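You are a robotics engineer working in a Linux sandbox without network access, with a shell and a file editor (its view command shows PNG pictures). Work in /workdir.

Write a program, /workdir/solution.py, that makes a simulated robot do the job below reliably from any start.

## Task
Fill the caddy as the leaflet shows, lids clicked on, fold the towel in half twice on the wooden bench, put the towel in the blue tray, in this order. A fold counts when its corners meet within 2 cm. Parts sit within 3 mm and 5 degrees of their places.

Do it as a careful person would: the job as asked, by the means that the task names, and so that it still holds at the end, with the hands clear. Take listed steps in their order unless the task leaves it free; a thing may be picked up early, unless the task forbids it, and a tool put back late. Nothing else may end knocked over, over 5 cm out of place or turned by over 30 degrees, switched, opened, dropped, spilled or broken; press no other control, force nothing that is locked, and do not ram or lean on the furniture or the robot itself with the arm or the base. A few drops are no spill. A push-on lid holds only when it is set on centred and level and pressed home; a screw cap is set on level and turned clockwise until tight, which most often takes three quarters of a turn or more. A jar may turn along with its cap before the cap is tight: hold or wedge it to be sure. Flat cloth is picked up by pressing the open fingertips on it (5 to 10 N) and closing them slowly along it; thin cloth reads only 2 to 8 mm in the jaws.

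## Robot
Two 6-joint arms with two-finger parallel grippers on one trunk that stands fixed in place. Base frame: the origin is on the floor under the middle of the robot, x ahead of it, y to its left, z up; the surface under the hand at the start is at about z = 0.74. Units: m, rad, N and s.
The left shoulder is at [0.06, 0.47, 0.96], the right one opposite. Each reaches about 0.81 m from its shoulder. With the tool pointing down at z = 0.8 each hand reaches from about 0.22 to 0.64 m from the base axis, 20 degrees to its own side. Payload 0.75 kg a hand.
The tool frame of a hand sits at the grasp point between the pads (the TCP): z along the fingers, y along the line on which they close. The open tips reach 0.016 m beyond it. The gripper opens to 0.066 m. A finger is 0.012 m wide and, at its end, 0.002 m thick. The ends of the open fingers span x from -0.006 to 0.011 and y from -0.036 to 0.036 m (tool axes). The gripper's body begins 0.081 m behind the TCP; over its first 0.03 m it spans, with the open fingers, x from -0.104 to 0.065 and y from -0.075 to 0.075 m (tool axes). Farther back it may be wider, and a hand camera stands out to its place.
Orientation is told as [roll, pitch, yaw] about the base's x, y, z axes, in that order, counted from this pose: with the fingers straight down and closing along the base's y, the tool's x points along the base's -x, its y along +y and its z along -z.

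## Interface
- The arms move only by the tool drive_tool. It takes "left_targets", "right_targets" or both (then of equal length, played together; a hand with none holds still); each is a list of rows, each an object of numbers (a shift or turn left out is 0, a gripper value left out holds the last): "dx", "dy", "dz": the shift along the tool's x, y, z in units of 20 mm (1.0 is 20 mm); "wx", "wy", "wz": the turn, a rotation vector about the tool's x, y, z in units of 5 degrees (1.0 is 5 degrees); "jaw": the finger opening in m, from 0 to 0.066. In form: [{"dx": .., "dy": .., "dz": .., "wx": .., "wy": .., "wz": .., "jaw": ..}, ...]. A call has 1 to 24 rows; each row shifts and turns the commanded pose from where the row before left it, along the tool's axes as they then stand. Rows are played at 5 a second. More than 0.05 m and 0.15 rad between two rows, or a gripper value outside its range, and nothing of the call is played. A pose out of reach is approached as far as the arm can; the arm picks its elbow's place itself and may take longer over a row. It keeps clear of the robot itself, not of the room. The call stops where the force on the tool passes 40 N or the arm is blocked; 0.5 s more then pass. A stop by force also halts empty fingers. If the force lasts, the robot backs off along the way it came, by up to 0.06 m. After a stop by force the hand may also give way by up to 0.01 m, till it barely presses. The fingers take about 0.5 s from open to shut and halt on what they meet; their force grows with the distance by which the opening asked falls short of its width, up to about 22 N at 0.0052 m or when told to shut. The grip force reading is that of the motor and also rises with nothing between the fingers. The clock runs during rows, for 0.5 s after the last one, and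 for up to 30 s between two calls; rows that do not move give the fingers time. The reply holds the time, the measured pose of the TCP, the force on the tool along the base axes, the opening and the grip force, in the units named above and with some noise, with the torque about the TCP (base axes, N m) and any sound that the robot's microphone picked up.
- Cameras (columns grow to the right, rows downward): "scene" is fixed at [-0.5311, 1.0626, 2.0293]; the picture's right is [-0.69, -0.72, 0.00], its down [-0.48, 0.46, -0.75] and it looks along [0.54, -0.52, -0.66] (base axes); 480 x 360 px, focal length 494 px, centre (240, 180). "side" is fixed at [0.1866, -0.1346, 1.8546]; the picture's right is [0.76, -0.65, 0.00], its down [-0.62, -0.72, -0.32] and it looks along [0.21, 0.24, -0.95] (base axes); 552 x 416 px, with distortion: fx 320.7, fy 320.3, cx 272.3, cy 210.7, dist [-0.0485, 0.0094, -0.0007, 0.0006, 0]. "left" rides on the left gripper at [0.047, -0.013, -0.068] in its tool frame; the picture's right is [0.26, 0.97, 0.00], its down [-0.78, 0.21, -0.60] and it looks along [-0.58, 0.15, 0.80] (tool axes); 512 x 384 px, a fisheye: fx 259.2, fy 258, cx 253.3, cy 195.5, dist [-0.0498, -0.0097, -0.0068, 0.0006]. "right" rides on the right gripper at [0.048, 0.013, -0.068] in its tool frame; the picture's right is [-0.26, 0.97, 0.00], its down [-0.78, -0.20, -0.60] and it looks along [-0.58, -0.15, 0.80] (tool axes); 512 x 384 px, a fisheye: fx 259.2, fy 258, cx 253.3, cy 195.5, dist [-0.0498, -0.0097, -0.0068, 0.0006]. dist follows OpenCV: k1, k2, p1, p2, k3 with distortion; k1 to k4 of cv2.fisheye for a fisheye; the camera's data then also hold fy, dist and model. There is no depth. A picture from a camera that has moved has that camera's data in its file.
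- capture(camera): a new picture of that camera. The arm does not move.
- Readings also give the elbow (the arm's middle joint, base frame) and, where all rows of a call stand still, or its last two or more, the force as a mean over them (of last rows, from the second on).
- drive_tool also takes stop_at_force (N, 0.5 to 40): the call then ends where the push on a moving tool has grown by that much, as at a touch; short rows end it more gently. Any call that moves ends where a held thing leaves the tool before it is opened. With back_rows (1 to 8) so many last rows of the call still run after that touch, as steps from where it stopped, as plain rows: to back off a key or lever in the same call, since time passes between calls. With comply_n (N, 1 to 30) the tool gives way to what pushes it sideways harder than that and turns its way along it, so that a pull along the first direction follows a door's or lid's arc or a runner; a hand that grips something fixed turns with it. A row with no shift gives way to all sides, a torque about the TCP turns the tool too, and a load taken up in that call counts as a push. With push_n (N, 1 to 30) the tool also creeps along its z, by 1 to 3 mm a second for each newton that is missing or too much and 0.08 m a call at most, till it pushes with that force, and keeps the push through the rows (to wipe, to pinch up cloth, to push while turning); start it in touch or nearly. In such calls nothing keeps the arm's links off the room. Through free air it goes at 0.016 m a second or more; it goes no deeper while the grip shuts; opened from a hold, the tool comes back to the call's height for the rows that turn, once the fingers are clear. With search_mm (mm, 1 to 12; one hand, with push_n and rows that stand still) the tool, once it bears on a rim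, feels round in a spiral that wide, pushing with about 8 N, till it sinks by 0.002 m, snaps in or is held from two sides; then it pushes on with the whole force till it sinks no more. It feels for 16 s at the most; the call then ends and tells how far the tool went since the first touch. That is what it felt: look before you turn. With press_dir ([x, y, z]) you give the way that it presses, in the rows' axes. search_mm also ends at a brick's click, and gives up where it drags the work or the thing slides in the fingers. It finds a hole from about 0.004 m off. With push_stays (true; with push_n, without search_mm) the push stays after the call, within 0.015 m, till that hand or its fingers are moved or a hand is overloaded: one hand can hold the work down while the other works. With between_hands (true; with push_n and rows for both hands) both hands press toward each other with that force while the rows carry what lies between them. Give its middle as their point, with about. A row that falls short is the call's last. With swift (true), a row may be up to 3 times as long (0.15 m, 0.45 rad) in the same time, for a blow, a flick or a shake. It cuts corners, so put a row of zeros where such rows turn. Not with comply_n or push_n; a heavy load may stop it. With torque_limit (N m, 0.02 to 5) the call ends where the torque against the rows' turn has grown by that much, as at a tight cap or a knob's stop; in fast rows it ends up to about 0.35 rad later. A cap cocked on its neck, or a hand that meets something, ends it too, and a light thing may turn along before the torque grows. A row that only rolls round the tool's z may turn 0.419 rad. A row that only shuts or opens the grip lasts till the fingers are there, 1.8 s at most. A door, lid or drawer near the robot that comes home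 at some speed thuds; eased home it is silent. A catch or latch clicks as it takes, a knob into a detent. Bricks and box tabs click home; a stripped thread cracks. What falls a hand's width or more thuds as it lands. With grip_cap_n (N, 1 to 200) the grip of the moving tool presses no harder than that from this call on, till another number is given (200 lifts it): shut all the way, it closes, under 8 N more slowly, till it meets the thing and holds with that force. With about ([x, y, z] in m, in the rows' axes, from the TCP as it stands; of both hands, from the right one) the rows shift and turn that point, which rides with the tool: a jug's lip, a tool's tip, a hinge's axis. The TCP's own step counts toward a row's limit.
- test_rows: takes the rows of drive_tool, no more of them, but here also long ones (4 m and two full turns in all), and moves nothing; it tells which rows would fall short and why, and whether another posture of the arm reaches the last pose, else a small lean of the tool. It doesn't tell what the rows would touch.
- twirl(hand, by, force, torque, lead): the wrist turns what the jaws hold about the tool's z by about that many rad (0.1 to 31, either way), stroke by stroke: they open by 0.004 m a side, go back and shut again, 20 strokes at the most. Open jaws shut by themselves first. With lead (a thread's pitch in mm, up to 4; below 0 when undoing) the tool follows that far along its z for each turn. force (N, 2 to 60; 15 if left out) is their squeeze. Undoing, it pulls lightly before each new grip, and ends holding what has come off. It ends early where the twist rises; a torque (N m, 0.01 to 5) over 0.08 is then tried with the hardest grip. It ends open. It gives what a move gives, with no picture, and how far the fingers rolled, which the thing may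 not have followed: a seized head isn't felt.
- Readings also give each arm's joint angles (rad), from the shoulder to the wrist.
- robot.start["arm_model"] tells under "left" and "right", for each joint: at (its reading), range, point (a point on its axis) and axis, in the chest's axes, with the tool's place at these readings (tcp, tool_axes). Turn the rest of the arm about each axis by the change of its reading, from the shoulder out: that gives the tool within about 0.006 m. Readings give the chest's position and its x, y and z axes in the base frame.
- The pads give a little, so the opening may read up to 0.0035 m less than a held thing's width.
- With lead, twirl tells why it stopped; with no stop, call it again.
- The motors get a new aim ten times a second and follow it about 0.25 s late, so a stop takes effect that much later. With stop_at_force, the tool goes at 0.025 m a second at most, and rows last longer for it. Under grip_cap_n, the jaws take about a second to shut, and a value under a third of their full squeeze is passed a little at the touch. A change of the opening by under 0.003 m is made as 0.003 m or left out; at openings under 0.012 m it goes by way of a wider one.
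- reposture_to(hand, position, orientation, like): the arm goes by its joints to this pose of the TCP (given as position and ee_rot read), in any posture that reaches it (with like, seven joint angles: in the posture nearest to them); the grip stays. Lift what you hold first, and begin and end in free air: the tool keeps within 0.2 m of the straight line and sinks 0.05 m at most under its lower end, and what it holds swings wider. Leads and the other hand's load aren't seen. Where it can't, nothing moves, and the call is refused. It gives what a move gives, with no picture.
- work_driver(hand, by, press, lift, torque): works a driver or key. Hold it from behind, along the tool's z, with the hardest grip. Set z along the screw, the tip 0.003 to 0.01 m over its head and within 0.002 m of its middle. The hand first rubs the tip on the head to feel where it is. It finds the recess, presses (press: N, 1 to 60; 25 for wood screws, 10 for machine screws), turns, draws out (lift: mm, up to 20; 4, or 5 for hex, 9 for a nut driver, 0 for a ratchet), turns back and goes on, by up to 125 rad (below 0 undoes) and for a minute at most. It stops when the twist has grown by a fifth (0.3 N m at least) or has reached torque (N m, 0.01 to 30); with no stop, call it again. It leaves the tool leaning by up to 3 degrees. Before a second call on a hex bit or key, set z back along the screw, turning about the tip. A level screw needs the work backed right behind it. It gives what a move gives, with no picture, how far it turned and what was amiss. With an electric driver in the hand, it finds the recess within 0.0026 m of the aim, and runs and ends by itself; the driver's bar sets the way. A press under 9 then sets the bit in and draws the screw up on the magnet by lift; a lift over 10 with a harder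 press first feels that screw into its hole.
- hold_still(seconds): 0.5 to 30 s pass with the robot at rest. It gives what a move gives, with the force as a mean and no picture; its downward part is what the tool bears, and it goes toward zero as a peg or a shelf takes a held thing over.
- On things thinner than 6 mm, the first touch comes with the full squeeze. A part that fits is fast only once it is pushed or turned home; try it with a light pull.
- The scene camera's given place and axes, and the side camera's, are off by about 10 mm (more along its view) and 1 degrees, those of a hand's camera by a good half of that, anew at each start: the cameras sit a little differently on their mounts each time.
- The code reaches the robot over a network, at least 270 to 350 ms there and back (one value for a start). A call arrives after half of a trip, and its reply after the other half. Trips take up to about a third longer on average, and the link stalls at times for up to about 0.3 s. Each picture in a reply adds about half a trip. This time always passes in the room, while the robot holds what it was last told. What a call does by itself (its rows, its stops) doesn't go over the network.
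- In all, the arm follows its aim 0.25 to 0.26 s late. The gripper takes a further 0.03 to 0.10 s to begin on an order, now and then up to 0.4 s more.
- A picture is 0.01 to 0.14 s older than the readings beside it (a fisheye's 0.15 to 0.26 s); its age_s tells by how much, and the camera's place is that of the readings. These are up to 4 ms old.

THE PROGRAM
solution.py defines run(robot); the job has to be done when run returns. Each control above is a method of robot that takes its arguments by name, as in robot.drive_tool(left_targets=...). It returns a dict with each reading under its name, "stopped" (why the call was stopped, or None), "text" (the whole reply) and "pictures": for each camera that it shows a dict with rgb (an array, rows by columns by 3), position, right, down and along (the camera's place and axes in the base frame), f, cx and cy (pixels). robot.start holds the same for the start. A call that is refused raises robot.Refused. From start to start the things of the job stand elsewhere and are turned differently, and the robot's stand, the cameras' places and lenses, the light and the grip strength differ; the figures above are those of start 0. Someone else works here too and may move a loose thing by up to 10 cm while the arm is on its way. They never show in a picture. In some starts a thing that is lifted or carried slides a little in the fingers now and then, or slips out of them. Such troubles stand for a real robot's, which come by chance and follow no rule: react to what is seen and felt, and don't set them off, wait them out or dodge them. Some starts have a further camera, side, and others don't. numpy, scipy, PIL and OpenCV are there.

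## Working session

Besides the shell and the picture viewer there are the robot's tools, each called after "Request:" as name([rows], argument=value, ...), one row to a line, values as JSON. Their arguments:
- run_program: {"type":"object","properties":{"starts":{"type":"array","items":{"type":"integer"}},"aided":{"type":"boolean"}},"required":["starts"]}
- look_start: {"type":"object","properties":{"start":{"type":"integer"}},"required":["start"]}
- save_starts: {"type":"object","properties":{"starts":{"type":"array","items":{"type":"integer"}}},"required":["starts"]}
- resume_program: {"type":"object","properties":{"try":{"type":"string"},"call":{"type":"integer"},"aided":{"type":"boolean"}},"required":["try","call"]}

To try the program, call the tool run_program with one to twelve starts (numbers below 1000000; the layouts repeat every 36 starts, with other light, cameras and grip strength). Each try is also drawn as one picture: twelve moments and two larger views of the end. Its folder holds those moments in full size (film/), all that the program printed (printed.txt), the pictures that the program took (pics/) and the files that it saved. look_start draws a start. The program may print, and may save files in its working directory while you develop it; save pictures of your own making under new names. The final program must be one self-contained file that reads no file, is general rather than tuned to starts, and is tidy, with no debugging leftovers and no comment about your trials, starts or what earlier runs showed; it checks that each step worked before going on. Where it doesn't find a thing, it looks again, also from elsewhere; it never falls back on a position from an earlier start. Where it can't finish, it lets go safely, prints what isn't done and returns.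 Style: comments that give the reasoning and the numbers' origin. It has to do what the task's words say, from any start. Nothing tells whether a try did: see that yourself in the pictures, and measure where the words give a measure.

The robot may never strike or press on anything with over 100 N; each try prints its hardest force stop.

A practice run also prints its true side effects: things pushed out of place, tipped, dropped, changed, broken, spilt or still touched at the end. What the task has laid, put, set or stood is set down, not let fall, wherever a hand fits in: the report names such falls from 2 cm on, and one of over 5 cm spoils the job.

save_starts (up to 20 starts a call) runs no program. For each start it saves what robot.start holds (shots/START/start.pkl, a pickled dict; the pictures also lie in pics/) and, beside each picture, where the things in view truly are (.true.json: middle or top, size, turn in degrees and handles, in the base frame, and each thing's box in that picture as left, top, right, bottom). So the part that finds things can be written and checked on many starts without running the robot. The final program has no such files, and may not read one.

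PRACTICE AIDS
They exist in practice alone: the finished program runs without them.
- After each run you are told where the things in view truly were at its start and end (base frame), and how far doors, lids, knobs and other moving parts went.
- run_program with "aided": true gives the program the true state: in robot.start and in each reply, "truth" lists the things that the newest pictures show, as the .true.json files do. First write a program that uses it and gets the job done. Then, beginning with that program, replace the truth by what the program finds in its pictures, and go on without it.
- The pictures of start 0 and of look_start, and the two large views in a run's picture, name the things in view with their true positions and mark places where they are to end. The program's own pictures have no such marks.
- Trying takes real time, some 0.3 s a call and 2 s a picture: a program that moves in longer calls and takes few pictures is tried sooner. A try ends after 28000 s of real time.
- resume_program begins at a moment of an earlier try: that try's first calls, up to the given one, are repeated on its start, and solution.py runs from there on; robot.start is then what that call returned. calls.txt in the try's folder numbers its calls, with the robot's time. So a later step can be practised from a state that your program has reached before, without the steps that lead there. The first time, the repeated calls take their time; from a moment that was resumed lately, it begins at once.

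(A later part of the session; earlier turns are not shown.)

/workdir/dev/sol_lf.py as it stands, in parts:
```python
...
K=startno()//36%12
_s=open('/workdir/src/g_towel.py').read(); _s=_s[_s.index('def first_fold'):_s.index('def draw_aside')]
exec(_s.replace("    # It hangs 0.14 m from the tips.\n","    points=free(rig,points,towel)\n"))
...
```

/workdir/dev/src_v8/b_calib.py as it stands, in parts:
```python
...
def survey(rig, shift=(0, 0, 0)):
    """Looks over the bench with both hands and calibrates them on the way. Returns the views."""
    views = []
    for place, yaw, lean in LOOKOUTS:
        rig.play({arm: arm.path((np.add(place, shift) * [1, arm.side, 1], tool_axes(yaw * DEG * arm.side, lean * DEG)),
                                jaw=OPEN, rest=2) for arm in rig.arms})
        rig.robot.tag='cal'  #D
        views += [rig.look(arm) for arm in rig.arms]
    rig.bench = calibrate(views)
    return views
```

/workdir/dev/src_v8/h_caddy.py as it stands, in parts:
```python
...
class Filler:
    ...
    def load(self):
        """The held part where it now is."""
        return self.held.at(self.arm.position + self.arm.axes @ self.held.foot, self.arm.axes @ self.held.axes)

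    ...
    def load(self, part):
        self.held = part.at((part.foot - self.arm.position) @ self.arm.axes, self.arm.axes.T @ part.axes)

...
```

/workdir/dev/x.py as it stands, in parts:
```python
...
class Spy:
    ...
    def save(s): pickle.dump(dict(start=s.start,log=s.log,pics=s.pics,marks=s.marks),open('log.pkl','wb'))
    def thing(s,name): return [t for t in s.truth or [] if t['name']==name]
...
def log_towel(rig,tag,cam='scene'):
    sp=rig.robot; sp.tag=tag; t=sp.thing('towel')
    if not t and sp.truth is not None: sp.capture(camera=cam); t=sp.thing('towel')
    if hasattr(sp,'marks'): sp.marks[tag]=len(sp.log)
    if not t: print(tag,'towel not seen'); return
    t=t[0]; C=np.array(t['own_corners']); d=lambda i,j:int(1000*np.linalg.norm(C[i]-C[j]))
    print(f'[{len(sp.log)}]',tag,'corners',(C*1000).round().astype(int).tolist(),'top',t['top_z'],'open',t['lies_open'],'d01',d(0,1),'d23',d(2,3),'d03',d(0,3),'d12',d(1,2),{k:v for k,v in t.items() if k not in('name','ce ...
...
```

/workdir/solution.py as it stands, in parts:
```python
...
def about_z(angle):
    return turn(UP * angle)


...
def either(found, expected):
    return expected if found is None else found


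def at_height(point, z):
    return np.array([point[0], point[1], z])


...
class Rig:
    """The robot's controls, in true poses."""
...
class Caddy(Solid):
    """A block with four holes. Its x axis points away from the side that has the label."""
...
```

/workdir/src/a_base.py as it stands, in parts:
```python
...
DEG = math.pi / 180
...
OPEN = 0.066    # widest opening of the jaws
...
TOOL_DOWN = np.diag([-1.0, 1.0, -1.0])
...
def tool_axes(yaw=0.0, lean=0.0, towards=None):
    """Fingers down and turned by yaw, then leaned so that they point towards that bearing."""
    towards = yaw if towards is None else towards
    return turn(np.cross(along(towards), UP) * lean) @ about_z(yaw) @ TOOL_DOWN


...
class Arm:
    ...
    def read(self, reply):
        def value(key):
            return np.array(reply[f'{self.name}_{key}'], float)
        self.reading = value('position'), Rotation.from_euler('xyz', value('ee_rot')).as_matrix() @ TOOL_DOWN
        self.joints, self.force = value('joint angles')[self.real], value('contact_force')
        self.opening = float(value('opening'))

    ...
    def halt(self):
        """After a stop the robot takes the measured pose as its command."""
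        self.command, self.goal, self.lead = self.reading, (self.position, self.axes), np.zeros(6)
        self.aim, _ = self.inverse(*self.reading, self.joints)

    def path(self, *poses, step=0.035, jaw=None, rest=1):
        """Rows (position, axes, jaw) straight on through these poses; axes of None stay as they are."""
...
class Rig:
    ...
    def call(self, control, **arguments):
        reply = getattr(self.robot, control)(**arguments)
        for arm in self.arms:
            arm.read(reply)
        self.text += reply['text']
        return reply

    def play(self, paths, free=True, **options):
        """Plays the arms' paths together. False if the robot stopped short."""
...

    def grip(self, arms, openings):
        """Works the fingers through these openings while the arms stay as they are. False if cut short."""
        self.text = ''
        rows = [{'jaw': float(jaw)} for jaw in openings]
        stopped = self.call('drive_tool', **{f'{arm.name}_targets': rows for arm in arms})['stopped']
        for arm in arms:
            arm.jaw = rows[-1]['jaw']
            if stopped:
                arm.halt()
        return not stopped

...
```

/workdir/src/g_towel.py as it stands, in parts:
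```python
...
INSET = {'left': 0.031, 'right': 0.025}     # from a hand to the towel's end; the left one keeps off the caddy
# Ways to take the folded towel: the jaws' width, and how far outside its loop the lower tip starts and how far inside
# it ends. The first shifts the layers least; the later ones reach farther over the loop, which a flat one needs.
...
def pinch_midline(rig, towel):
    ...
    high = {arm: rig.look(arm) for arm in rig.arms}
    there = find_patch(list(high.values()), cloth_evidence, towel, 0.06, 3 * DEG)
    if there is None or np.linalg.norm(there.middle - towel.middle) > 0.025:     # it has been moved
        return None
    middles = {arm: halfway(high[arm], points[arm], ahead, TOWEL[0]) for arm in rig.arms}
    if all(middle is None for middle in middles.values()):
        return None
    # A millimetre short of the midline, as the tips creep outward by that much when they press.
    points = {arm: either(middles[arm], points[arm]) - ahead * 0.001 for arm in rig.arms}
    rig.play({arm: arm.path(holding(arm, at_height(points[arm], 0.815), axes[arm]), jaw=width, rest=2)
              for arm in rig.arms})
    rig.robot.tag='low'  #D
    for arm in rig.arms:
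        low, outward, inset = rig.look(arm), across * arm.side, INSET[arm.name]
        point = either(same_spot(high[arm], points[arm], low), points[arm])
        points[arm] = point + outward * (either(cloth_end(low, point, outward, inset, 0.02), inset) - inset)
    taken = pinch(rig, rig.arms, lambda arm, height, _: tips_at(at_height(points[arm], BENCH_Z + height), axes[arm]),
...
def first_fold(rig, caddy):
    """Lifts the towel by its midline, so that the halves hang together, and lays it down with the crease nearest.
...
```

```bash
cd /workdir; cat runs/094_start325/out.txt
```

```text
[1] STOPPED stopped in row 11 (right hand): the arm was blocked; the commanded pose is now the measured one
False t: 4.0
left_position: [0.3013, 0.2198, 1.0559]
left_ee_rot: [0.012, 0.19, -0.175]
left_contact_force: [-0.7, 0.6, -0.6]
left_mean force: [-4.89, 5.36, -3.87]
left_ft_torque: [0.05, 0.02, -0.03]
left_opening: 0.066
left_gripper_force: 0.1
left_joint angles: [0.75, 0.07, 0.0, 1.511, 0.094, 1.728, 0.579]
left_elbow: [0.119, 0.4149, 1.2551]
right_position: [0.356, -0.0408, 1.03]
right_ee_rot: [-0.009, 0.133, 0.114]
right_contact_force: [-4.0, -5.0, -3.4]
right_mean force: [-6.38, -8.21, -9.54]
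right_ft_torque: [0.04, 0.01, 0.01]
right_opening: 0.066
right_gripper_force: 0.2
right_joint angles: [0.932, 1.0, 0.0, 0.021, 0.115, 2.213, 0.881]
right_elbow: [0.23, -0.2411, 1.0719]
left joints allow a turn about the tool's z of: [3.491, -2.443]
right joints allow a turn about the tool's z of: [0.0, 0.0]
chest position: [-0.0001, -0.0002, 0.96]
chest axes: [[1.0, 0.0, 0.0], [0.0, 1.0, 0.0], [0.0, 0.0, 1.0]]
stops so far: 1
stopped in row 11 (right hand): the arm was blocked; the commanded pose is now the measured one
{'dx': -0.2, 'dy': -1.61, 'dz': -0.91, 'wx': 0.29, 'wy': 0.36, 'wz': -0.31, 'jaw': 0.07}
{'dx': -0.03, 'dy': -1.56, 'dz': -0.6, 'wx': -0.02, 'wy': 0.2, 'wz': -0.21, 'jaw': 0.07}
{'dx': 0.01, 'dy': -1.56, 'dz': -0.6, 'wx': -0.02, 'wy': 0.2, 'wz': -0.21, 'jaw': 0.07}
{'dx': 0.05, 'dy': -1.55, 'dz': -0.61, 'wx': -0.02, 'wy': 0.2, 'wz': -0.21, 'jaw': 0.07}
{'dx': 0.1, 'dy': -1.57, 'dz': -0.61, 'wx': -0.0, 'wy': 0.21, 'wz': -0.21, 'jaw': 0.07}
{'dx': 0.13, 'dy': -1.55, 'dz': -0.61, 'wx': -0.02, 'wy': 0.2, 'wz': -0.21, 'jaw': 0.07}
{'dx': 0.17, 'dy': -1.54, 'dz': -0.61, 'wx': -0.02, 'wy': 0.2, 'wz': -0.21, 'jaw': 0.07}
{'dx': 0.2, 'dy': -1.53, 'dz': -0.61, 'wx': -0.02, 'wy': 0.2, 'wz': -0.21, 'jaw': 0.07}
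{'dx': 0.24, 'dy': -1.53, 'dz': -0.62, 'wx': -0.02, 'wy': 0.2, 'wz': -0.21, 'jaw': 0.07}
{'dx': 0.0, 'dy': 0.0, 'dz': 0.0, 'wx': 0.0, 'wy': -0.0, 'wz': 0.0, 'jaw': 0.07}
{'dx': 0.0, 'dy': 0.0, 'dz': 0.0, 'wx': 0.0, 'wy': -0.0, 'wz': 0.0, 'jaw': 0.07}
[2] right hand out of reach, approached as far as the arm can: row 1 (row 1: joint 3, 5 at its end (1 is at the shoulder); short by 0.033 m and 0.017 rad)
False t: 5.2
left_position: [0.3002, 0.2202, 1.0592]
left_ee_rot: [0.004, 0.182, -0.176]
left_contact_force: [6.1, -5.4, 2.5]
left_ft_torque: [0.1, -0.03, -0.07]
left_opening: 0.066
left_gripper_force: 0.1
left_joint angles: [0.75, 0.058, 0.0, 1.515, 0.096, 1.724, 0.579]
left_elbow: [0.1159, 0.4182, 1.256]
right_position: [0.356, -0.0408, 1.0299]
right_ee_rot: [-0.009, 0.133, 0.114]
right_contact_force: [-4.6, -4.9, -3.4]
right_ft_torque: [0.04, -0.02, 0.02]
right_opening: 0.066
right_gripper_force: 0.1
right_joint angles: [0.932, 1.0, 0.0, 0.021, 0.113, 2.213, 0.881]
right_elbow: [0.23, -0.2411, 1.0719]
right hand out of reach, approached as far as the arm can: row 1 (row 1: joint 3, 5 at its end (1 is at the shoulder); short by 0.033 m and 0.017 rad)
left joints allow a turn about the tool's z of: [3.491, -2.443]
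right joints allow a turn about the tool's z of: [0.0, 0.0]
chest position: [-0.0001, -0.0002, 0.96]
chest axes: [[1.0, 0.0, 0.0], [0.0, 1.0, 0.0], [0.0, 0.0, 1.0]]
stops so far: 1
{'dx': 0.54, 'dy': -1.48, 'dz': 0.05, 'wx': 0.04, 'wy': 0.14, 'wz': -0.02, 'jaw': 0.07}
{'dx': 0.68, 'dy': -1.44, 'dz': -0.16, 'wx': -0.0, 'wy': 0.07, 'wz': -0.12, 'jaw': 0.07}
{'dx': 0.69, 'dy': -1.43, 'dz': -0.15, 'wx': -0.0, 'wy': 0.07, 'wz': -0.12, 'jaw': 0.07}
{'dx': 0.71, 'dy': -1.42, 'dz': -0.15, 'wx': -0.0, 'wy': 0.07, 'wz': -0.12, 'jaw': 0.07}
{'dx': 0.72, 'dy': -1.41, 'dz': -0.14, 'wx': -0.0, 'wy': 0.07, 'wz': -0.12, 'jaw': 0.07}
{'dx': 0.73, 'dy': -1.4, 'dz': -0.14, 'wx': -0.0, 'wy': 0.07, 'wz': -0.12, 'jaw': 0.07}
{'dx': -0.0, 'dy': 0.0, 'dz': -0.0, 'wx': -0.0, 'wy': -0.0, 'wz': 0.0, 'jaw': 0.07}
{'dx': 0.0, 'dy': 0.0, 'dz': 0.0, 'wx': -0.0, 'wy': -0.0, 'wz': 0.0, 'jaw': 0.07}
[3] right hand would fall short: row 1, 2, 3 (row 1: joint 3, 5 at its end (1 is at the shoulder); short by 0.014 m and 0.0 rad; another posture of the arm reaches the last pose)
right hand would fall short: row 1, 2, 3 (row 1: joint 3, 5 at its end (1 is at the shoulder); short by 0.014 m and 0.0 rad; another posture of the arm reaches the last pose)
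[4] right hand out of reach, approached as far as the arm can: row 1 (row 1: joint 3, 5 at its end (1 is at the shoulder); short by 0.014 m and 0.0 rad)
t: 6.7
left_position: [0.2997, 0.2205, 1.0595]
left_ee_rot: [0.002, 0.18, -0.176]
left_contact_force: [6.0, -5.1, 2.0]
left_ft_torque: [0.07, 0.01, -0.08]
left_opening: 0.066
left_gripper_force: 0.1
left_joint angles: [0.75, 0.054, 0.0, 1.518, 0.098, 1.721, 0.581]
left_elbow: [0.115, 0.4182, 1.256]
right_position: [0.356, -0.0408, 1.0299]
right_ee_rot: [-0.009, 0.133, 0.114]
right_contact_force: [-2.3, -4.4, -3.2]
right_ft_torque: [0.04, -0.01, 0.03]
right_opening: 0.066
right_gripper_force: 0.0
right_joint angles: [0.932, 1.0, 0.0, 0.023, 0.113, 2.213, 0.881]
right_elbow: [0.23, -0.2411, 1.0719]
right hand out of reach, approached as far as the arm can: row 1 (row 1: joint 3, 5 at its end (1 is at the shoulder); short by 0.014 m and 0.0 rad)
right joints allow a turn about the tool's z of: [0.0, 0.0]
chest position: [-0.0001, -0.0002, 0.96]
chest axes: [[1.0, 0.0, 0.0], [0.0, 1.0, 0.0], [0.0, 0.0, 1.0]]
stops so far: 1
t: 9.5
left_position: [0.2997, 0.2201, 1.0594]
left_ee_rot: [0.002, 0.178, -0.176]
left_contact_force: [4.8, -4.1, 1.6]
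left_ft_torque: [0.07, 0.0, -0.1]
left_opening: 0.066
left_gripper_force: 0.1
left_joint angles: [0.752, 0.054, 0.0, 1.518, 0.098, 1.719, 0.581]
left_elbow: [0.115, 0.4182, 1.256]
right_position: [0.2975, -0.2203, 1.0466]
right_ee_rot: [-0.031, 0.033, 0.0]
right_contact_force: [1.2, 2.2, -2.2]
right_ft_torque: [-0.02, 0.12, -0.12]
right_opening: 0.066
right_gripper_force: 0.1
right_joint angles: [0.808, -0.017, 0.0, 1.639, 0.003, 1.567, 0.806]
right_elbow: [0.097, -0.4311, 1.2611]
chest position: [-0.0001, -0.0002, 0.96]
chest axes: [[1.0, 0.0, 0.0], [0.0, 1.0, 0.0], [0.0, 0.0, 1.0]]
stops so far: 1
```

```bash
cd /workdir; python - <<'EOF'
s=open('src/a_base.py').read()
s=s.replace('''    def grip(self, arms, openings):''','''    def bend_elbows(self):
        """A nearly straight arm can lock straight under drive_tool, so it goes by its joints to a place in free air."""
        for arm in self.arms:
            if arm.joints[2] < 0.4:     # rad; 12 mm short of full stretch
                place = [0.30, 0.22 * arm.side, 1.06]
                self.call('reposture_to', hand=arm.name, position=place, orientation=[0.0, 0.0, 0.0],
                          like=[0.8, 0.0, 0.0, 1.6, 0.0, 1.6, 0.8])
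                arm.halt()
                arm.command = np.array(place), TOOL_DOWN

    def grip(self, arms, openings):''')
open('src/a_base.py','w').write(s)
s=open('src/b_calib.py').read()
old=s[s.index("        rig.play({arm: arm.path((np.add(place, shift)"):s.index("        rig.robot.tag='cal'")]
new='''        poses = {arm: (np.add(place, shift) * [1, arm.side, 1], tool_axes(yaw * DEG * arm.side, lean * DEG))
                 for arm in rig.arms}
        for _ in range(2):
            rig.bend_elbows()
            if rig.play({arm: arm.path(pose, jaw=OPEN, rest=2) for arm, pose in poses.items()}):
                break
'''
s=s.replace(old,new)
open('src/b_calib.py','w').write(s)
EOF
cat > /tmp/j.py <<'EOF'
import pickle,glob,numpy as np
# least elbow bend at the survey's poses in logged runs
m=[]
for f in sorted(glob.glob('/workdir/runs/09[01]_*/log.pkl'))[:24]:
    L=pickle.load(open(f,'rb'))
    m.append([min(p['reading'][h+'_joint angles'][3] for p in L['pics'] if p['tag']=='cal') for h in('left','right')])
print(np.min(m,0),len(m))
EOF
python /tmp/j.py; python dev/build.py; ls runs/092_start331/film; cat runs/092_start331/printed.txt; ls runs/092_start331/pics/*.png | tail -22 | xargs -n1 basename | tr '\n' ' '; tail -50 runs/092_start331/calls.txt | tr '\n' ';'
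```

```text
[1.223 1.206] 24
1978 lines; longest 127
00_0s.png
01_25s.png
02_66s.png
03_91s.png
04_140s.png
05_184s.png
06_262s.png
07_330s.png
08_459s.png
09_573s.png
10_749s.png
11_803s.png
Done: the caddy is filled and the folded towel lies in the tray.
253_left.png 257_left.png 260_left.png 272_left.png 275_left.png 276_right.png 279_left.png 280_right.png 282_left.png 283_right.png 286_left.png 287_right.png 290_left.png 291_right.png 308_left.png 318_left.png 320_left.png 325_left.png 329_right.png 331_right.png 333_right.png 347_right.png 248 651.6 s drive_tool;249 653.5 s drive_tool;250 660.5 s drive_tool;251 663.3 s drive_tool;252 667.3 s drive_tool;253 671.2 s drive_tool;254 677.9 s drive_tool;255 680.5 s drive_tool;256 685.4 s drive_tool;257 687.8 s drive_tool;258 690.4 s drive_tool;259 693.7 s drive_tool;260 696.6 s drive_tool;261 697.7 s capture;262 701.3 s drive_tool;263 704.7 s drive_tool;264 707.7 s drive_tool;265 710.7 s drive_tool;266 713.8 s drive_tool;267 716.9 s drive_tool;268 719.9 s drive_tool;269 723.0 s drive_tool;270 724.0 s capture;271 727.3 s drive_tool;272 728.4 s capture;273 731.8 s drive_tool;274 734.2 s drive_tool;275 736.5 s drive_tool;276 739.2 s drive_tool;277 740.3 s capture;278 744.1 s drive_tool;279 749.3 s drive_tool;280 750.4 s capture;281 755.0 s drive_tool;282 756.1 s capture;283 760.9 s drive_tool;284 762.0 s capture;285 765.0 s drive_tool;286 767.0 s drive_tool;287 769.7 s drive_tool;288 771.5 s drive_tool;289 775.8 s drive_tool;290 778.4 s drive_tool;291 785.0 s drive_tool;292 789.9 s drive_tool;293 794.0 s drive_tool;294 796.3 s drive_tool;295 799.1 s drive_tool;296 802.0 s drive_tool;297 803.1 s capture;
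```

```bash
cd /workdir; python - <<'EOF'
from PIL import Image
d='runs/092_start331/pics/'
fs=['290_left','308_left','318_left','320_left','325_left','329_right','331_right','333_right','347_right']
im=Image.new('RGB',(512*3,384*3))
for i,f in enumerate(fs): im.paste(Image.open(d+f+'.png'),(512*(i%3),384*(i//3)))
im.save('view/s.png')
EOF
```

```text
(no output)
```

View /workdir/view/s.png

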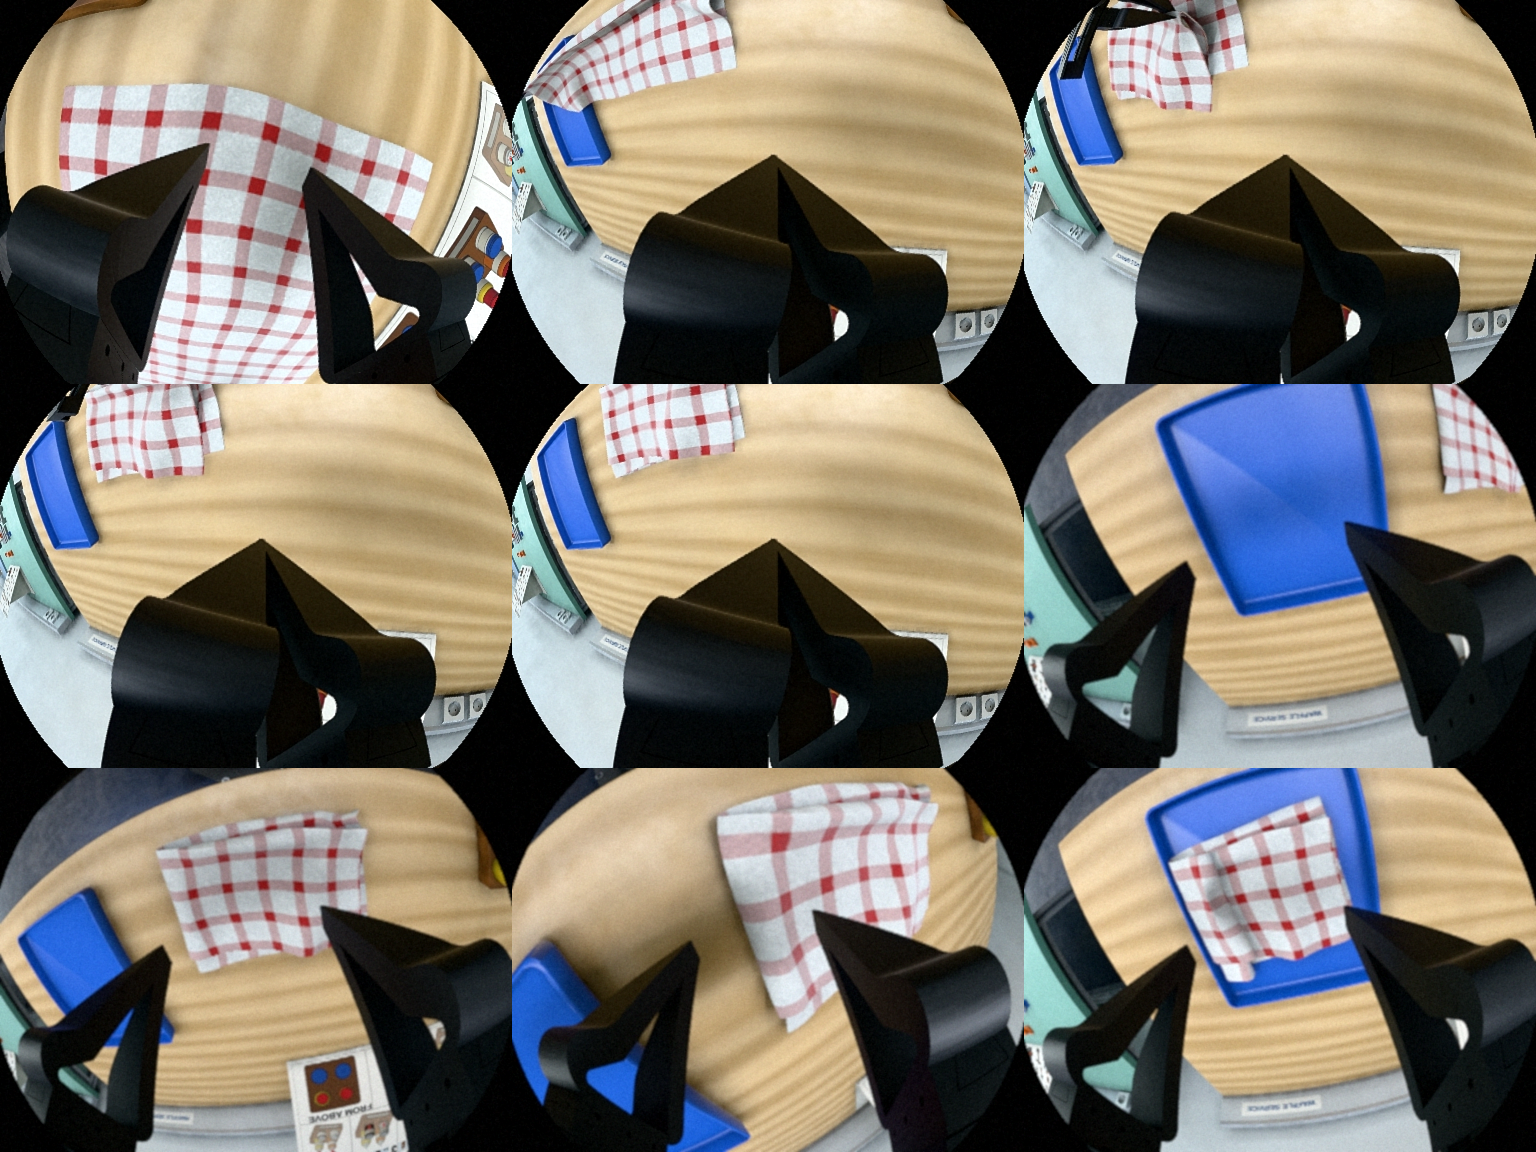

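```bash
cd /workdir; cat dev/f1c.py; cat dev/sol_tw.py; ls -d runs/08[0-9]_* runs/09[01]_* | cut -c6-8 | uniq -c | tr '\n' ' '; python dev/f1c.py 84 91 | cut -c1-200 | tail -100
```

```text
import sys,re,glob,os,numpy as np
R=[]
for d in sorted(glob.glob('/workdir/runs/*')):
    name=d.split('/')[-1]
    if not int(sys.argv[1])<=int(name[:3])<=int(sys.argv[2]) or not os.path.exists(d+'/out.txt'): continue
    t=open(d+'/out.txt').read(); C={m[1]:np.array(eval(m[2])) for m in re.finditer(r'\] (.*) corners (\[\[.*\]\]) top (\S+)',t)}
    if not all(k in C for k in('fold 1','p4','fold 2','drawn')): continue
    a,b,c=C['fold 1'],C['p4'],C['fold 2']; e=C['drawn']
    br=re.search(r'bearing (\S+)',t)
    R.append(((a[1]-a[0])[0],f"{name[-4:]} f1 {(a[1]-a[0])[0]} {(a[2]-a[3])[0]} dr {(e[1]-e[0])[0]} p4 {(b[0]-b[1])[0]} f2 {(c[0]-c[1])[0]},{(c[0]-c[1])[1]} br {br[1]}"+(' P' if 'pinned True' in t else '')))
R=[r[1] for r in sorted(R)]
n=(len(R)+2)//3
for i in range(n): print(' | '.join(x.ljust(46) for x in R[i::n]))
exec(open('/workdir/dev/x.py').read())
def run(robot):
    sp=Spy(robot)
    try:
        exec(open('/workdir/dev/var.py').read(),globals())
        rig=Rig(sp); t=sp.thing('topping caddy')
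        caddy=Caddy(at_height(t[0]['centre'],.74),about_z((t[0]['yaw']+90)*DEG))
        try:
            ends,tray=first_fold(rig,caddy)
            packet,true=second_fold(rig,draw_aside(rig,ends,tray))
            put_in_tray(rig,packet,tray); print('DONE',true,sp.last['t'])
        except Trouble as e: print('STOP',e); log_towel(rig,'trouble')
    finally: sp.save()
     12 080      12 081       1 082       1 083       1 084       1 085      12 086      12 087      12 088      12 089      12 090      12 091 2080 f1 -8 -1 dr 1 p4 11 f2 14,-11 br -7.8     | 2058 f1 13 1 dr 11 p4 -1 f2 1,-4 br -2.6       | 2087 f1 14 2 dr 7 p4 3 f2 4,2 br -1.6         
2079 f1 -6 0 dr -5 p4 11 f2 16,-3 br -4.7 P    | 2060 f1 13 0 dr 12 p4 -3 f2 -3,3 br 0.5        | 2107 f1 14 0 dr 7 p4 -2 f2 -3,1 br -2.1       
2025 f1 10 4 dr 8 p4 0 f2 1,-2 br -5.2         | 2072 f1 13 0 dr 9 p4 -1 f2 0,0 br -4.7         | 2111 f1 14 -2 dr 14 p4 -3 f2 -2,-1 br 1.6 P   
2065 f1 10 0 dr 8 p4 -1 f2 -1,-1 br -5.2       | 2078 f1 13 1 dr 6 p4 1 f2 0,2 br -1.0          | 2057 f1 15 3 dr 10 p4 -3 f2 1,2 br -5.2       
2076 f1 10 1 dr 7 p4 2 f2 3,-5 br -3.1         | 2084 f1 13 0 dr 6 p4 0 f2 -1,1 br 0.5          | 2063 f1 15 0 dr 8 p4 -1 f2 0,1 br -0.5        
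2102 f1 10 -1 dr 7 p4 0 f2 -3,6 br -3.1        | 2091 f1 13 1 dr 6 p4 1 f2 2,-6 br -2.1         | 2077 f1 15 0 dr 1 p4 1 f2 0,0 br 0.5 P        
2040 f1 11 1 dr 7 p4 1 f2 2,-3 br -2.6         | 2092 f1 13 0 dr 9 p4 1 f2 -1,6 br -1.6         | 2088 f1 15 -1 dr 7 p4 4 f2 8,-8 br 0.0        
2026 f1 12 1 dr 10 p4 3 f2 2,5 br -0.5         | 2093 f1 13 0 dr 6 p4 4 f2 5,-5 br -3.6         | 2108 f1 15 -1 dr 6 p4 -1 f2 0,3 br -1.0       
2031 f1 12 0 dr 7 p4 -3 f2 0,-1 br -6.2        | 2095 f1 13 1 dr 8 p4 0 f2 0,0 br -4.7          | 2039 f1 16 -2 dr 8 p4 -1 f2 -2,3 br 1.6 P     
2036 f1 12 -2 dr 6 p4 0 f2 2,-2 br -1.6        | 2096 f1 13 -1 dr 38 p4 -3 f2 -6,8 br 0.0       | 2074 f1 16 2 dr 1 p4 -4 f2 0,-5 br 0.5 P      
2047 f1 12 1 dr 24 p4 1 f2 0,-3 br -2.6        | 2097 f1 13 1 dr 8 p4 0 f2 0,1 br -6.2          | 2110 f1 16 0 dr 7 p4 1 f2 0,4 br -0.5 P       
2052 f1 12 1 dr 6 p4 1 f2 3,-5 br -3.1         | 2100 f1 13 2 dr 9 p4 2 f2 2,-1 br -1.6         | 2067 f1 18 8 dr 12 p4 11 f2 20,8 br -5.2      
2070 f1 12 0 dr 8 p4 1 f2 3,-3 br -4.2         | 2103 f1 13 0 dr 6 p4 1 f2 4,-6 br -2.6         | 2081 f1 18 4 dr 9 p4 4 f2 7,-10 br -0.5 P     
2085 f1 12 -1 dr 7 p4 1 f2 1,-2 br -2.1        | 2029 f1 14 1 dr 10 p4 4 f2 1,11 br -1.0        | 2075 f1 19 -3 dr 10 p4 -2 f2 -1,0 br 2.1 P    
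2090 f1 12 0 dr 6 p4 1 f2 2,-2 br -3.6         | 2033 f1 14 0 dr 6 p4 -1 f2 -2,3 br 0.5         | 2104 f1 19 1 dr 18 p4 13 f2 13,1 br -2.1      
2094 f1 12 0 dr 7 p4 1 f2 2,-1 br -4.7         | 2053 f1 14 1 dr 9 p4 0 f2 1,-1 br -1.6         | 2044 f1 20 9 dr 0 p4 14 f2 16,0 br -2.6       
2098 f1 12 -1 dr 9 p4 1 f2 1,-2 br -3.6        | 2055 f1 14 1 dr 8 p4 5 f2 7,-8 br -1.6         | 2086 f1 20 1 dr 10 p4 30 f2 13,76 br 0.0      
2101 f1 12 2 dr 8 p4 3 f2 -2,10 br -1.6        | 2059 f1 14 -1 dr 6 p4 0 f2 1,-1 br -6.7        | 2061 f1 21 4 dr 13 p4 16 f2 11,0 br -6.7      
2106 f1 12 -1 dr 7 p4 5 f2 4,-1 br -3.6        | 2064 f1 14 4 dr 6 p4 1 f2 1,-3 br -2.1         | 2062 f1 21 1 dr 13 p4 2 f2 5,1 br -4.2        
2109 f1 12 1 dr 8 p4 3 f2 3,-3 br -3.6         | 2066 f1 14 2 dr 7 p4 1 f2 1,1 br -3.6          | 2105 f1 21 1 dr 15 p4 5 f2 -4,26 br -2.6      
2041 f1 13 0 dr 7 p4 0 f2 1,-2 br -2.1 P       | 2068 f1 14 -2 dr 14 p4 -2 f2 0,-5 br -0.5      | 2089 f1 22 -1 dr 9 p4 -3 f2 2,-6 br 0.0       
2048 f1 13 -2 dr 5 p4 1 f2 0,1 br 1.0          | 2069 f1 14 -2 dr 7 p4 1 f2 1,-3 br 1.6         | 2083 f1 23 7 dr 13 p4 -7 f2 -7,5 br -2.6      
2054 f1 13 1 dr 5 p4 2 f2 3,-3 br -1.6         | 2071 f1 14 3 dr 10 p4 -2 f2 -2,5 br -0.5       | 2099 f1 45 -3 dr 9 p4 17 f2 -3,74 br -0.5     
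2056 f1 13 1 dr 7 p4 -1 f2 -3,8 br -1.0        | 2073 f1 14 0 dr 8 p4 -1 f2 0,0 br -1.0         | 2082 f1 49 -1 dr 17 p4 -11 f2 -20,-5 br -4.2  
```

```bash
cd /workdir; cat > dev/pin.py <<'EOF'
import sys,re,glob,os,pickle,numpy as np
R=[]
for d in sorted(glob.glob('/workdir/runs/*')):
    name=d.split('/')[-1]
    if not int(sys.argv[1])<=int(name[:3])<=int(sys.argv[2]) or not os.path.exists(d+'/out.txt'): continue
    t=open(d+'/out.txt').read(); C={m[1]:np.array(eval(m[2])) for m in re.finditer(r'\] (.*) corners (\[\[.*\]\]) top (\S+)',t)}
    if 'fold 1' not in C or not os.path.exists(d+'/log.pkl'): continue
    L=pickle.load(open(d+'/log.pkl','rb')); log=L['log']
    ks=[i for i,c in enumerate(log) if c['name']=='drive_tool' and 'left_targets' in c['kw'] and 'right_targets' in c['kw'] and 0.03<c['kw']['left_targets'][0].get('jaw',1)<0.04 and c['kw']['left_targets'][-1]['jaw']==0]
    k=ks[-1]
    def cor(i):
        T=[t for t in log[i]['reply'].get('truth') or [] if t['name']=='towel']; return np.array(T[0]['own_corners'])*1000 if T else np.full((4,3),np.nan)
    a,b=cor(k-1),cor(k+1); r0,r1=log[k-1]['reply'],log[k]['reply']; r2=log[k+1]['reply']
    f=C['fold 1']; s=f"{name[-4:]} "
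    T=[t for t in log[k-4]['reply'].get('truth') or [] if t['name']=='towel']
    for h,(i,j),m in (('right',(0,1),(f[1]-f[0])[0]-13),('left',(3,2),(f[2]-f[3])[0])):
        s+=f"| {h[0]} m={m:3d} near{(b[i]-a[i])[0]:4.0f} far{(b[j]-a[j])[0]:4.0f} dx{(r1[h+'_position'][0]-r0[h+'_position'][0])*1000:5.1f} dz{(r1[h+'_position'][2]-r0[h+'_position'][2])*1000:5.1f} z{r0[h+'_position'][2]*1000:4.0f} jaw {r1[h+'_opening']*1000:.1f},{r2[h+'_opening']*1000:.1f} "
    R.append(((f[1]-f[0])[0],s+(' P' if 'pinned True' in t else '')+(' STOP' if r1['stopped'] else '')+(f" top {T[0]['top_z']}" if T else '')))
for r in sorted(R): print(r[1])
EOF
python dev/pin.py 86 91
```

```text
2080 | r m=-21 near  26 far -42 dx -1.9 dz -0.1 z 759 jaw 2.2,2.2 | l m= -1 near  15 far -23 dx -1.1 dz  0.0 z 758 jaw 2.2,2.2  top 0.743
2079 | r m=-19 near  28 far -21 dx -1.8 dz -0.1 z 758 jaw 2.1,2.1 | l m=  0 near  16 far -20 dx -2.3 dz -0.2 z 757 jaw 2.1,2.1  P top 0.754
2025 | r m= -3 near  21 far -17 dx -0.9 dz -0.2 z 757 jaw 2.4,2.4 | l m=  4 near  16 far -22 dx -1.7 dz -0.3 z 756 jaw 2.4,2.4  top 0.743
2065 | r m= -3 near  22 far -18 dx -2.6 dz -0.2 z 758 jaw 2.0,2.0 | l m=  0 near  15 far -22 dx -0.9 dz  0.3 z 756 jaw 2.0,2.0  top 0.743
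2076 | r m= -3 near  20 far -18 dx -1.9 dz  0.2 z 758 jaw 2.0,2.0 | l m=  1 near  16 far -24 dx -0.4 dz  0.0 z 758 jaw 2.2,2.2  top 0.743
2102 | r m= -3 near  18 far -19 dx -1.0 dz  0.3 z 758 jaw 2.8,2.5 | l m= -1 near  14 far -23 dx -2.0 dz  0.3 z 758 jaw 2.8,2.5  top 0.743
2040 | r m= -2 near  22 far -20 dx -0.5 dz -0.1 z 758 jaw 1.9,1.9 | l m=  1 near  19 far -21 dx -1.8 dz  0.2 z 758 jaw 2.3,2.3  top 0.743
2026 | r m= -1 near  21 far -18 dx -1.5 dz  0.4 z 756 jaw 2.3,2.3 | l m=  1 near  14 far -23 dx -1.3 dz  0.1 z 758 jaw 2.1,2.1  top 0.743
2031 | r m= -1 near  18 far -20 dx -1.3 dz  0.0 z 756 jaw 2.3,2.3 | l m=  0 near  18 far -19 dx -0.2 dz  0.1 z 758 jaw 2.5,2.3  top 0.743
2036 | r m= -1 near  20 far -19 dx -1.6 dz  0.1 z 756 jaw 2.3,2.3 | l m= -2 near  14 far -22 dx -1.9 dz  0.4 z 759 jaw 2.6,2.3  top 0.743
2047 | r m= -1 near  21 far -18 dx -0.3 dz  0.2 z 757 jaw 2.3,2.3 | l m=  1 near  18 far -19 dx  0.7 dz  0.0 z 756 jaw 2.3,2.2  top 0.743
2052 | r m= -1 near  24 far -17 dx -1.6 dz  0.3 z 758 jaw 2.3,2.3 | l m=  1 near  15 far -22 dx -0.7 dz  0.1 z 759 jaw 2.3,2.3  top 0.743
2070 | r m= -1 near  22 far -18 dx -0.5 dz  0.1 z 757 jaw 2.0,2.0 | l m=  0 near  16 far -23 dx -0.9 dz  0.2 z 758 jaw 2.0,2.0  top 0.743
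2085 | r m= -1 near  24 far -16 dx -0.8 dz  0.1 z 759 jaw 2.1,2.1 | l m= -1 near  15 far -22 dx -1.0 dz  0.1 z 760 jaw 2.2,2.2  top 0.743
2090 | r m= -1 near  19 far -20 dx -0.2 dz  0.0 z 757 jaw 2.4,2.4 | l m=  0 near  17 far -20 dx -1.2 dz  0.0 z 757 jaw 2.2,2.2  top 0.743
2094 | r m= -1 near  19 far -19 dx  0.1 dz  0.1 z 759 jaw 2.2,2.2 | l m=  0 near  16 far -23 dx -0.9 dz  0.0 z 757 jaw 2.2,2.2  top 0.743
2098 | r m= -1 near  15 far -23 dx -1.8 dz -0.2 z 757 jaw 2.4,2.4 | l m= -1 near  16 far -23 dx -0.6 dz  0.3 z 758 jaw 2.4,2.4  top 0.743
2101 | r m= -1 near  22 far -19 dx  0.0 dz  0.1 z 757 jaw 2.2,2.2 | l m=  2 near  18 far -20 dx -1.0 dz  0.4 z 756 jaw 2.2,2.2  top 0.743
2106 | r m= -1 near  21 far -20 dx -0.9 dz -0.1 z 757 jaw 2.1,2.1 | l m= -1 near  16 far -21 dx -0.5 dz  0.2 z 758 jaw 2.4,2.4  top 0.743
2109 | r m= -1 near  16 far -23 dx -2.5 dz  0.2 z 758 jaw 2.2,2.2 | l m=  1 near  20 far -21 dx -0.6 dz -0.1 z 758 jaw 2.2,2.2  top 0.743
2041 | r m=  0 near  20 far -18 dx -1.7 dz  0.0 z 758 jaw 2.7,2.5 | l m=  0 near  19 far -20 dx  0.6 dz  0.3 z 756 jaw 2.5,2.5  P top 0.754
2048 | r m=  0 near  21 far -19 dx -1.3 dz  0.3 z 757 jaw 2.2,2.2 | l m= -2 near  13 far -23 dx -2.2 dz  0.0 z 759 jaw 2.2,2.2  top 0.743
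2054 | r m=  0 near  18 far -21 dx -0.6 dz -0.1 z 757 jaw 2.2,2.2 | l m=  1 near  17 far -20 dx  0.1 dz  0.1 z 757 jaw 2.2,2.2  top 0.743
2056 | r m=  0 near  19 far -20 dx -2.2 dz  0.1 z 757 jaw 2.6,2.6 | l m=  1 near  15 far -23 dx -3.1 dz  0.1 z 757 jaw 2.5,2.5  top 0.743
2058 | r m=  0 near  17 far -21 dx -2.8 dz -0.2 z 759 jaw 2.0,2.0 | l m=  1 near  19 far -21 dx -0.7 dz  0.0 z 757 jaw 2.2,2.2  top 0.743
2060 | r m=  0 near  17 far -22 dx -1.1 dz  0.1 z 758 jaw 2.2,2.2 | l m=  0 near  16 far -22 dx -1.4 dz -0.1 z 758 jaw 2.2,2.2  top 0.743
2072 | r m=  0 near  19 far -20 dx -0.7 dz  0.0 z 757 jaw 2.3,2.3 | l m=  0 near  18 far -20 dx -0.9 dz -0.1 z 759 jaw 2.2,2.2  top 0.743
2078 | r m=  0 near  20 far -19 dx -1.1 dz -0.1 z 757 jaw 2.0,2.0 | l m=  1 near  16 far -21 dx -1.0 dz  0.1 z 757 jaw 2.3,2.3  top 0.743
2084 | r m=  0 near  21 far -18 dx -0.5 dz  0.0 z 757 jaw 2.0,2.0 | l m=  0 near  17 far -21 dx -1.9 dz  0.0 z 759 jaw 2.0,2.0  top 0.743
2091 | r m=  0 near  17 far -21 dx -1.2 dz  0.0 z 757 jaw 2.2,2.2 | l m=  1 near  16 far -25 dx  0.4 dz -0.1 z 758 jaw 2.2,2.2  top 0.743
2092 | r m=  0 near  25 far -17 dx -1.8 dz  0.2 z 757 jaw 2.2,2.2 | l m=  0 near  18 far -21 dx -1.4 dz  0.2 z 757 jaw 2.2,2.2  top 0.743
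2093 | r m=  0 near  20 far -21 dx -1.2 dz -0.1 z 756 jaw 2.3,2.3 | l m=  0 near  17 far -20 dx -1.2 dz -0.1 z 758 jaw 2.1,2.1  top 0.743
2095 | r m=  0 near  14 far -24 dx -2.4 dz  0.2 z 757 jaw 2.4,2.4 | l m=  1 near  17 far -21 dx -2.5 dz -0.1 z 757 jaw 2.4,2.4  top 0.743
2096 | r m=  0 near  19 far -20 dx -2.1 dz  0.2 z 758 jaw 2.6,2.6 | l m= -1 near  18 far -19 dx -0.9 dz  0.3 z 757 jaw 2.6,2.6  top 0.743
2097 | r m=  0 near  18 far -23 dx -1.1 dz  0.0 z 756 jaw 2.2,2.2 | l m=  1 near  20 far -20 dx  1.9 dz  0.0 z 755 jaw 2.4,2.4  top 0.743
2100 | r m=  0 near  21 far -16 dx -0.9 dz -0.1 z 758 jaw 2.1,2.1 | l m=  2 near  16 far -22 dx -1.2 dz  0.2 z 757 jaw 2.3,2.3  top 0.743
2103 | r m=  0 near  23 far -19 dx -1.4 dz  0.0 z 757 jaw 2.0,2.0 | l m=  0 near  19 far -21 dx -1.3 dz -0.1 z 758 jaw 2.2,2.2  top 0.743
2029 | r m=  1 near  17 far -20 dx -2.2 dz  0.0 z 758 jaw 2.0,2.0 | l m=  1 near  18 far -22 dx -0.8 dz  0.2 z 757 jaw 2.2,2.2  top 0.743
2033 | r m=  1 near  18 far -21 dx -3.4 dz -0.2 z 758 jaw 2.3,2.3 | l m=  0 near  15 far -21 dx -0.9 dz  0.0 z 759 jaw 2.3,2.3  top 0.743
2053 | r m=  1 near  15 far -25 dx -3.3 dz  0.0 z 758 jaw 2.0,2.0 | l m=  1 near  19 far -19 dx  0.4 dz  0.2 z 757 jaw 2.7,2.7  top 0.743
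2055 | r m=  1 near  24 far -21 dx -0.7 dz  0.0 z 757 jaw 1.9,1.9 | l m=  1 near  19 far -19 dx  0.8 dz  0.0 z 758 jaw 2.5,2.5  top 0.743
2059 | r m=  1 near  19 far -19 dx -1.6 dz  0.1 z 757 jaw 2.4,2.4 | l m= -1 near  17 far -22 dx -1.6 dz -0.1 z 757 jaw 2.4,2.4  top 0.743
2064 | r m=  1 near  18 far -21 dx -0.6 dz -0.1 z 758 jaw 2.0,2.0 | l m=  4 near  16 far -21 dx -0.9 dz  0.0 z 757 jaw 2.0,2.0  top 0.743
2066 | r m=  1 near  20 far -19 dx -1.1 dz -0.1 z 758 jaw 2.4,2.4 | l m=  2 near  18 far -24 dx -1.1 dz -0.1 z 758 jaw 2.4,2.4  top 0.743
2068 | r m=  1 near  15 far -23 dx -1.9 dz  0.1 z 758 jaw 2.3,2.3 | l m= -2 near  14 far -23 dx -3.0 dz -0.1 z 759 jaw 2.3,2.3  top 0.743
2069 | r m=  1 near  22 far -19 dx -2.8 dz  0.2 z 757 jaw 2.2,2.2 | l m= -2 near  13 far -22 dx -0.5 dz -0.3 z 759 jaw 2.2,2.2  top 0.743
2071 | r m=  1 near  20 far -16 dx -2.5 dz  0.1 z 762 jaw 2.0,2.0 | l m=  3 near  16 far -23 dx -1.6 dz  0.0 z 757 jaw 2.0,2.0  top 0.743
2073 | r m=  1 near  20 far -20 dx -2.4 dz -0.1 z 759 jaw 2.2,2.2 | l m=  0 near  16 far -20 dx -0.8 dz  0.1 z 757 jaw 2.2,2.2  top 0.743
2087 | r m=  1 near  21 far -17 dx -1.3 dz  0.0 z 757 jaw 2.1,2.1 | l m=  2 near  15 far -23 dx -0.2 dz -0.2 z 758 jaw 2.1,2.1  top 0.743
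2107 | r m=  1 near  19 far -21 dx -1.7 dz -0.3 z 762 jaw 2.5,2.5 | l m=  0 near  14 far -22 dx -0.7 dz  0.4 z 757 jaw 2.5,2.5  top 0.743
2111 | r m=  1 near  24 far -19 dx -1.4 dz  0.3 z 758 jaw 2.2,2.2 | l m= -2 near  16 far -20 dx  0.0 dz  0.0 z 758 jaw 2.2,2.2  P top 0.745
2057 | r m=  2 near  28 far -15 dx -1.0 dz  0.0 z 756 jaw 2.2,2.2 | l m=  3 near  18 far -21 dx -0.8 dz  0.4 z 757 jaw 2.2,2.2  top 0.743
2063 | r m=  2 near  18 far -20 dx  0.4 dz  0.1 z 762 jaw 2.0,2.0 | l m=  0 near  18 far -21 dx -0.7 dz -0.1 z 759 jaw 2.0,2.0  top 0.743
2077 | r m=  2 near  20 far -17 dx -1.7 dz  0.0 z 758 jaw 2.4,2.4 | l m=  0 near  18 far -21 dx -0.4 dz -0.2 z 757 jaw 2.4,2.4  P top 0.754
2088 | r m=  2 near  17 far -20 dx -1.2 dz -0.1 z 759 jaw 2.2,2.2 | l m= -1 near  16 far -22 dx -1.8 dz  0.2 z 759 jaw 2.2,2.2  top 0.743
2108 | r m=  2 near  20 far -19 dx -0.2 dz  0.2 z 756 jaw 2.2,2.1 | l m= -1 near  15 far -21 dx -0.2 dz  0.0 z 759 jaw 2.2,2.2  top 0.743
2039 | r m=  3 near  22 far -19 dx -0.4 dz  0.3 z 757 jaw 2.0,2.0 | l m= -2 near  14 far -23 dx -1.3 dz  0.1 z 758 jaw 2.7,2.5  P top 0.745
2074 | r m=  3 near  20 far -22 dx -1.7 dz  0.4 z 757 jaw 2.2,2.2 | l m=  2 near  20 far -20 dx -1.9 dz  0.0 z 756 jaw 2.2,2.2  P top 0.748
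2110 | r m=  3 near  17 far -23 dx -1.8 dz -0.4 z 757 jaw 2.2,2.2 | l m=  0 near  19 far -22 dx -2.3 dz -0.4 z 756 jaw 2.0,2.0  P top 0.748
2067 | r m=  5 near  25 far -14 dx  0.2 dz  0.0 z 757 jaw 2.1,2.1 | l m=  8 near  18 far -21 dx -0.9 dz  0.1 z 758 jaw 2.1,2.1  top 0.743
2081 | r m=  5 near  22 far -18 dx -2.2 dz -0.1 z 757 jaw 2.1,2.1 | l m=  4 near  17 far -22 dx -4.4 dz  0.1 z 759 jaw 2.1,2.1  P top 0.743
2075 | r m=  6 near  21 far -21 dx -1.4 dz  0.4 z 757 jaw 2.0,2.0 | l m= -3 near  16 far -20 dx -0.5 dz  0.2 z 758 jaw 2.0,2.0  P top 0.745
2104 | r m=  6 near  21 far -17 dx -2.3 dz  0.2 z 758 jaw 2.5,2.5 | l m=  1 near  16 far -24 dx -1.7 dz  0.2 z 759 jaw 2.5,2.5  top 0.743
2044 | r m=  7 near  23 far -16 dx -1.8 dz  0.4 z 759 jaw 2.3,2.3 | l m=  9 near  17 far -21 dx -3.6 dz -0.1 z 758 jaw 2.0,2.0  top 0.743
2086 | r m=  7 near  23 far -16 dx -3.5 dz  0.0 z 758 jaw 1.9,1.9 | l m=  1 near  16 far -22 dx -2.9 dz  0.2 z 758 jaw 2.1,2.1  top 0.743
2061 | r m=  8 near  23 far -16 dx -2.7 dz -0.1 z 757 jaw 2.4,2.4 | l m=  4 near  16 far -21 dx  1.7 dz  0.0 z 755 jaw 2.1,2.1  top 0.743
2062 | r m=  8 near  21 far -17 dx -3.0 dz  0.0 z 757 jaw 2.0,2.0 | l m=  1 near  17 far -22 dx -1.9 dz  0.0 z 758 jaw 2.4,2.4  top 0.743
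2105 | r m=  8 near  25 far -10 dx  0.4 dz  0.0 z 757 jaw 4.6,2.1 | l m=  1 near  17 far -22 dx -3.3 dz  0.1 z 759 jaw 5.6,2.1  STOP top 0.743
2089 | r m=  9 near  19 far -22 dx -0.3 dz -0.1 z 758 jaw 2.3,2.3 | l m= -1 near  17 far -20 dx -1.0 dz -0.2 z 757 jaw 2.3,2.3  top 0.743
2083 | r m= 10 near  24 far -16 dx -1.8 dz -0.2 z 757 jaw 8.1,2.6 | l m=  7 near  21 far -20 dx  0.4 dz -0.2 z 756 jaw 2.2,2.2  top 0.743
2099 | r m= 32 near   9 far -20 dx  0.2 dz  0.3 z 762 jaw 4.6,2.3 | l m= -3 near  15 far -18 dx -0.1 dz  0.0 z 759 jaw 5.0,2.3  STOP top 0.764
2082 | r m= 36 near  26 far -13 dx -0.1 dz -0.2 z 756 jaw 9.1,2.1 | l m= -1 near  19 far -17 dx -0.1 dz  0.0 z 758 jaw 7.3,2.1  STOP top 0.743
```

```bash
cd /workdir; python - <<'EOF'
s=open('src/g_towel.py').read()
s=s.replace("""points = {arm: either(middles[arm], points[arm]) - ahead * 0.001 for arm in rig.arms}""","""points = {arm: either(middles[arm], points[arm]) - ahead * SHORT_OF_MIDLINE[arm.name] for arm in rig.arms}""")
s=s.replace("""# Ways to take the folded towel:""","""SHORT_OF_MIDLINE = {'left': 0.001, 'right': 0.001}
# Ways to take the folded towel:""")
open('src/g_towel.py','w').write(s)
EOF
cat > dev/sol_f1.py <<'EOF'
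exec(open('/workdir/dev/x.py').read())
def run(robot):
    sp=Spy(robot)
    try:
        exec(open('/workdir/dev/var.py').read(),globals())
        rig=Rig(sp); t=sp.thing('topping caddy')
        caddy=Caddy(at_height(t[0]['centre'],.74),about_z((t[0]['yaw']+90)*DEG))
        try: first_fold(rig,caddy)
        except Trouble as e: print('STOP',e); log_towel(rig,'trouble')
    finally: sp.save()
EOF
echo "SHORT_OF_MIDLINE={'left':0.001,'right':(0.004,0.007)[startno()%2]}; print('VAR',SHORT_OF_MIDLINE)" > dev/var.py; cp dev/sol_f1.py solution.py
```

```text
(no output)
```

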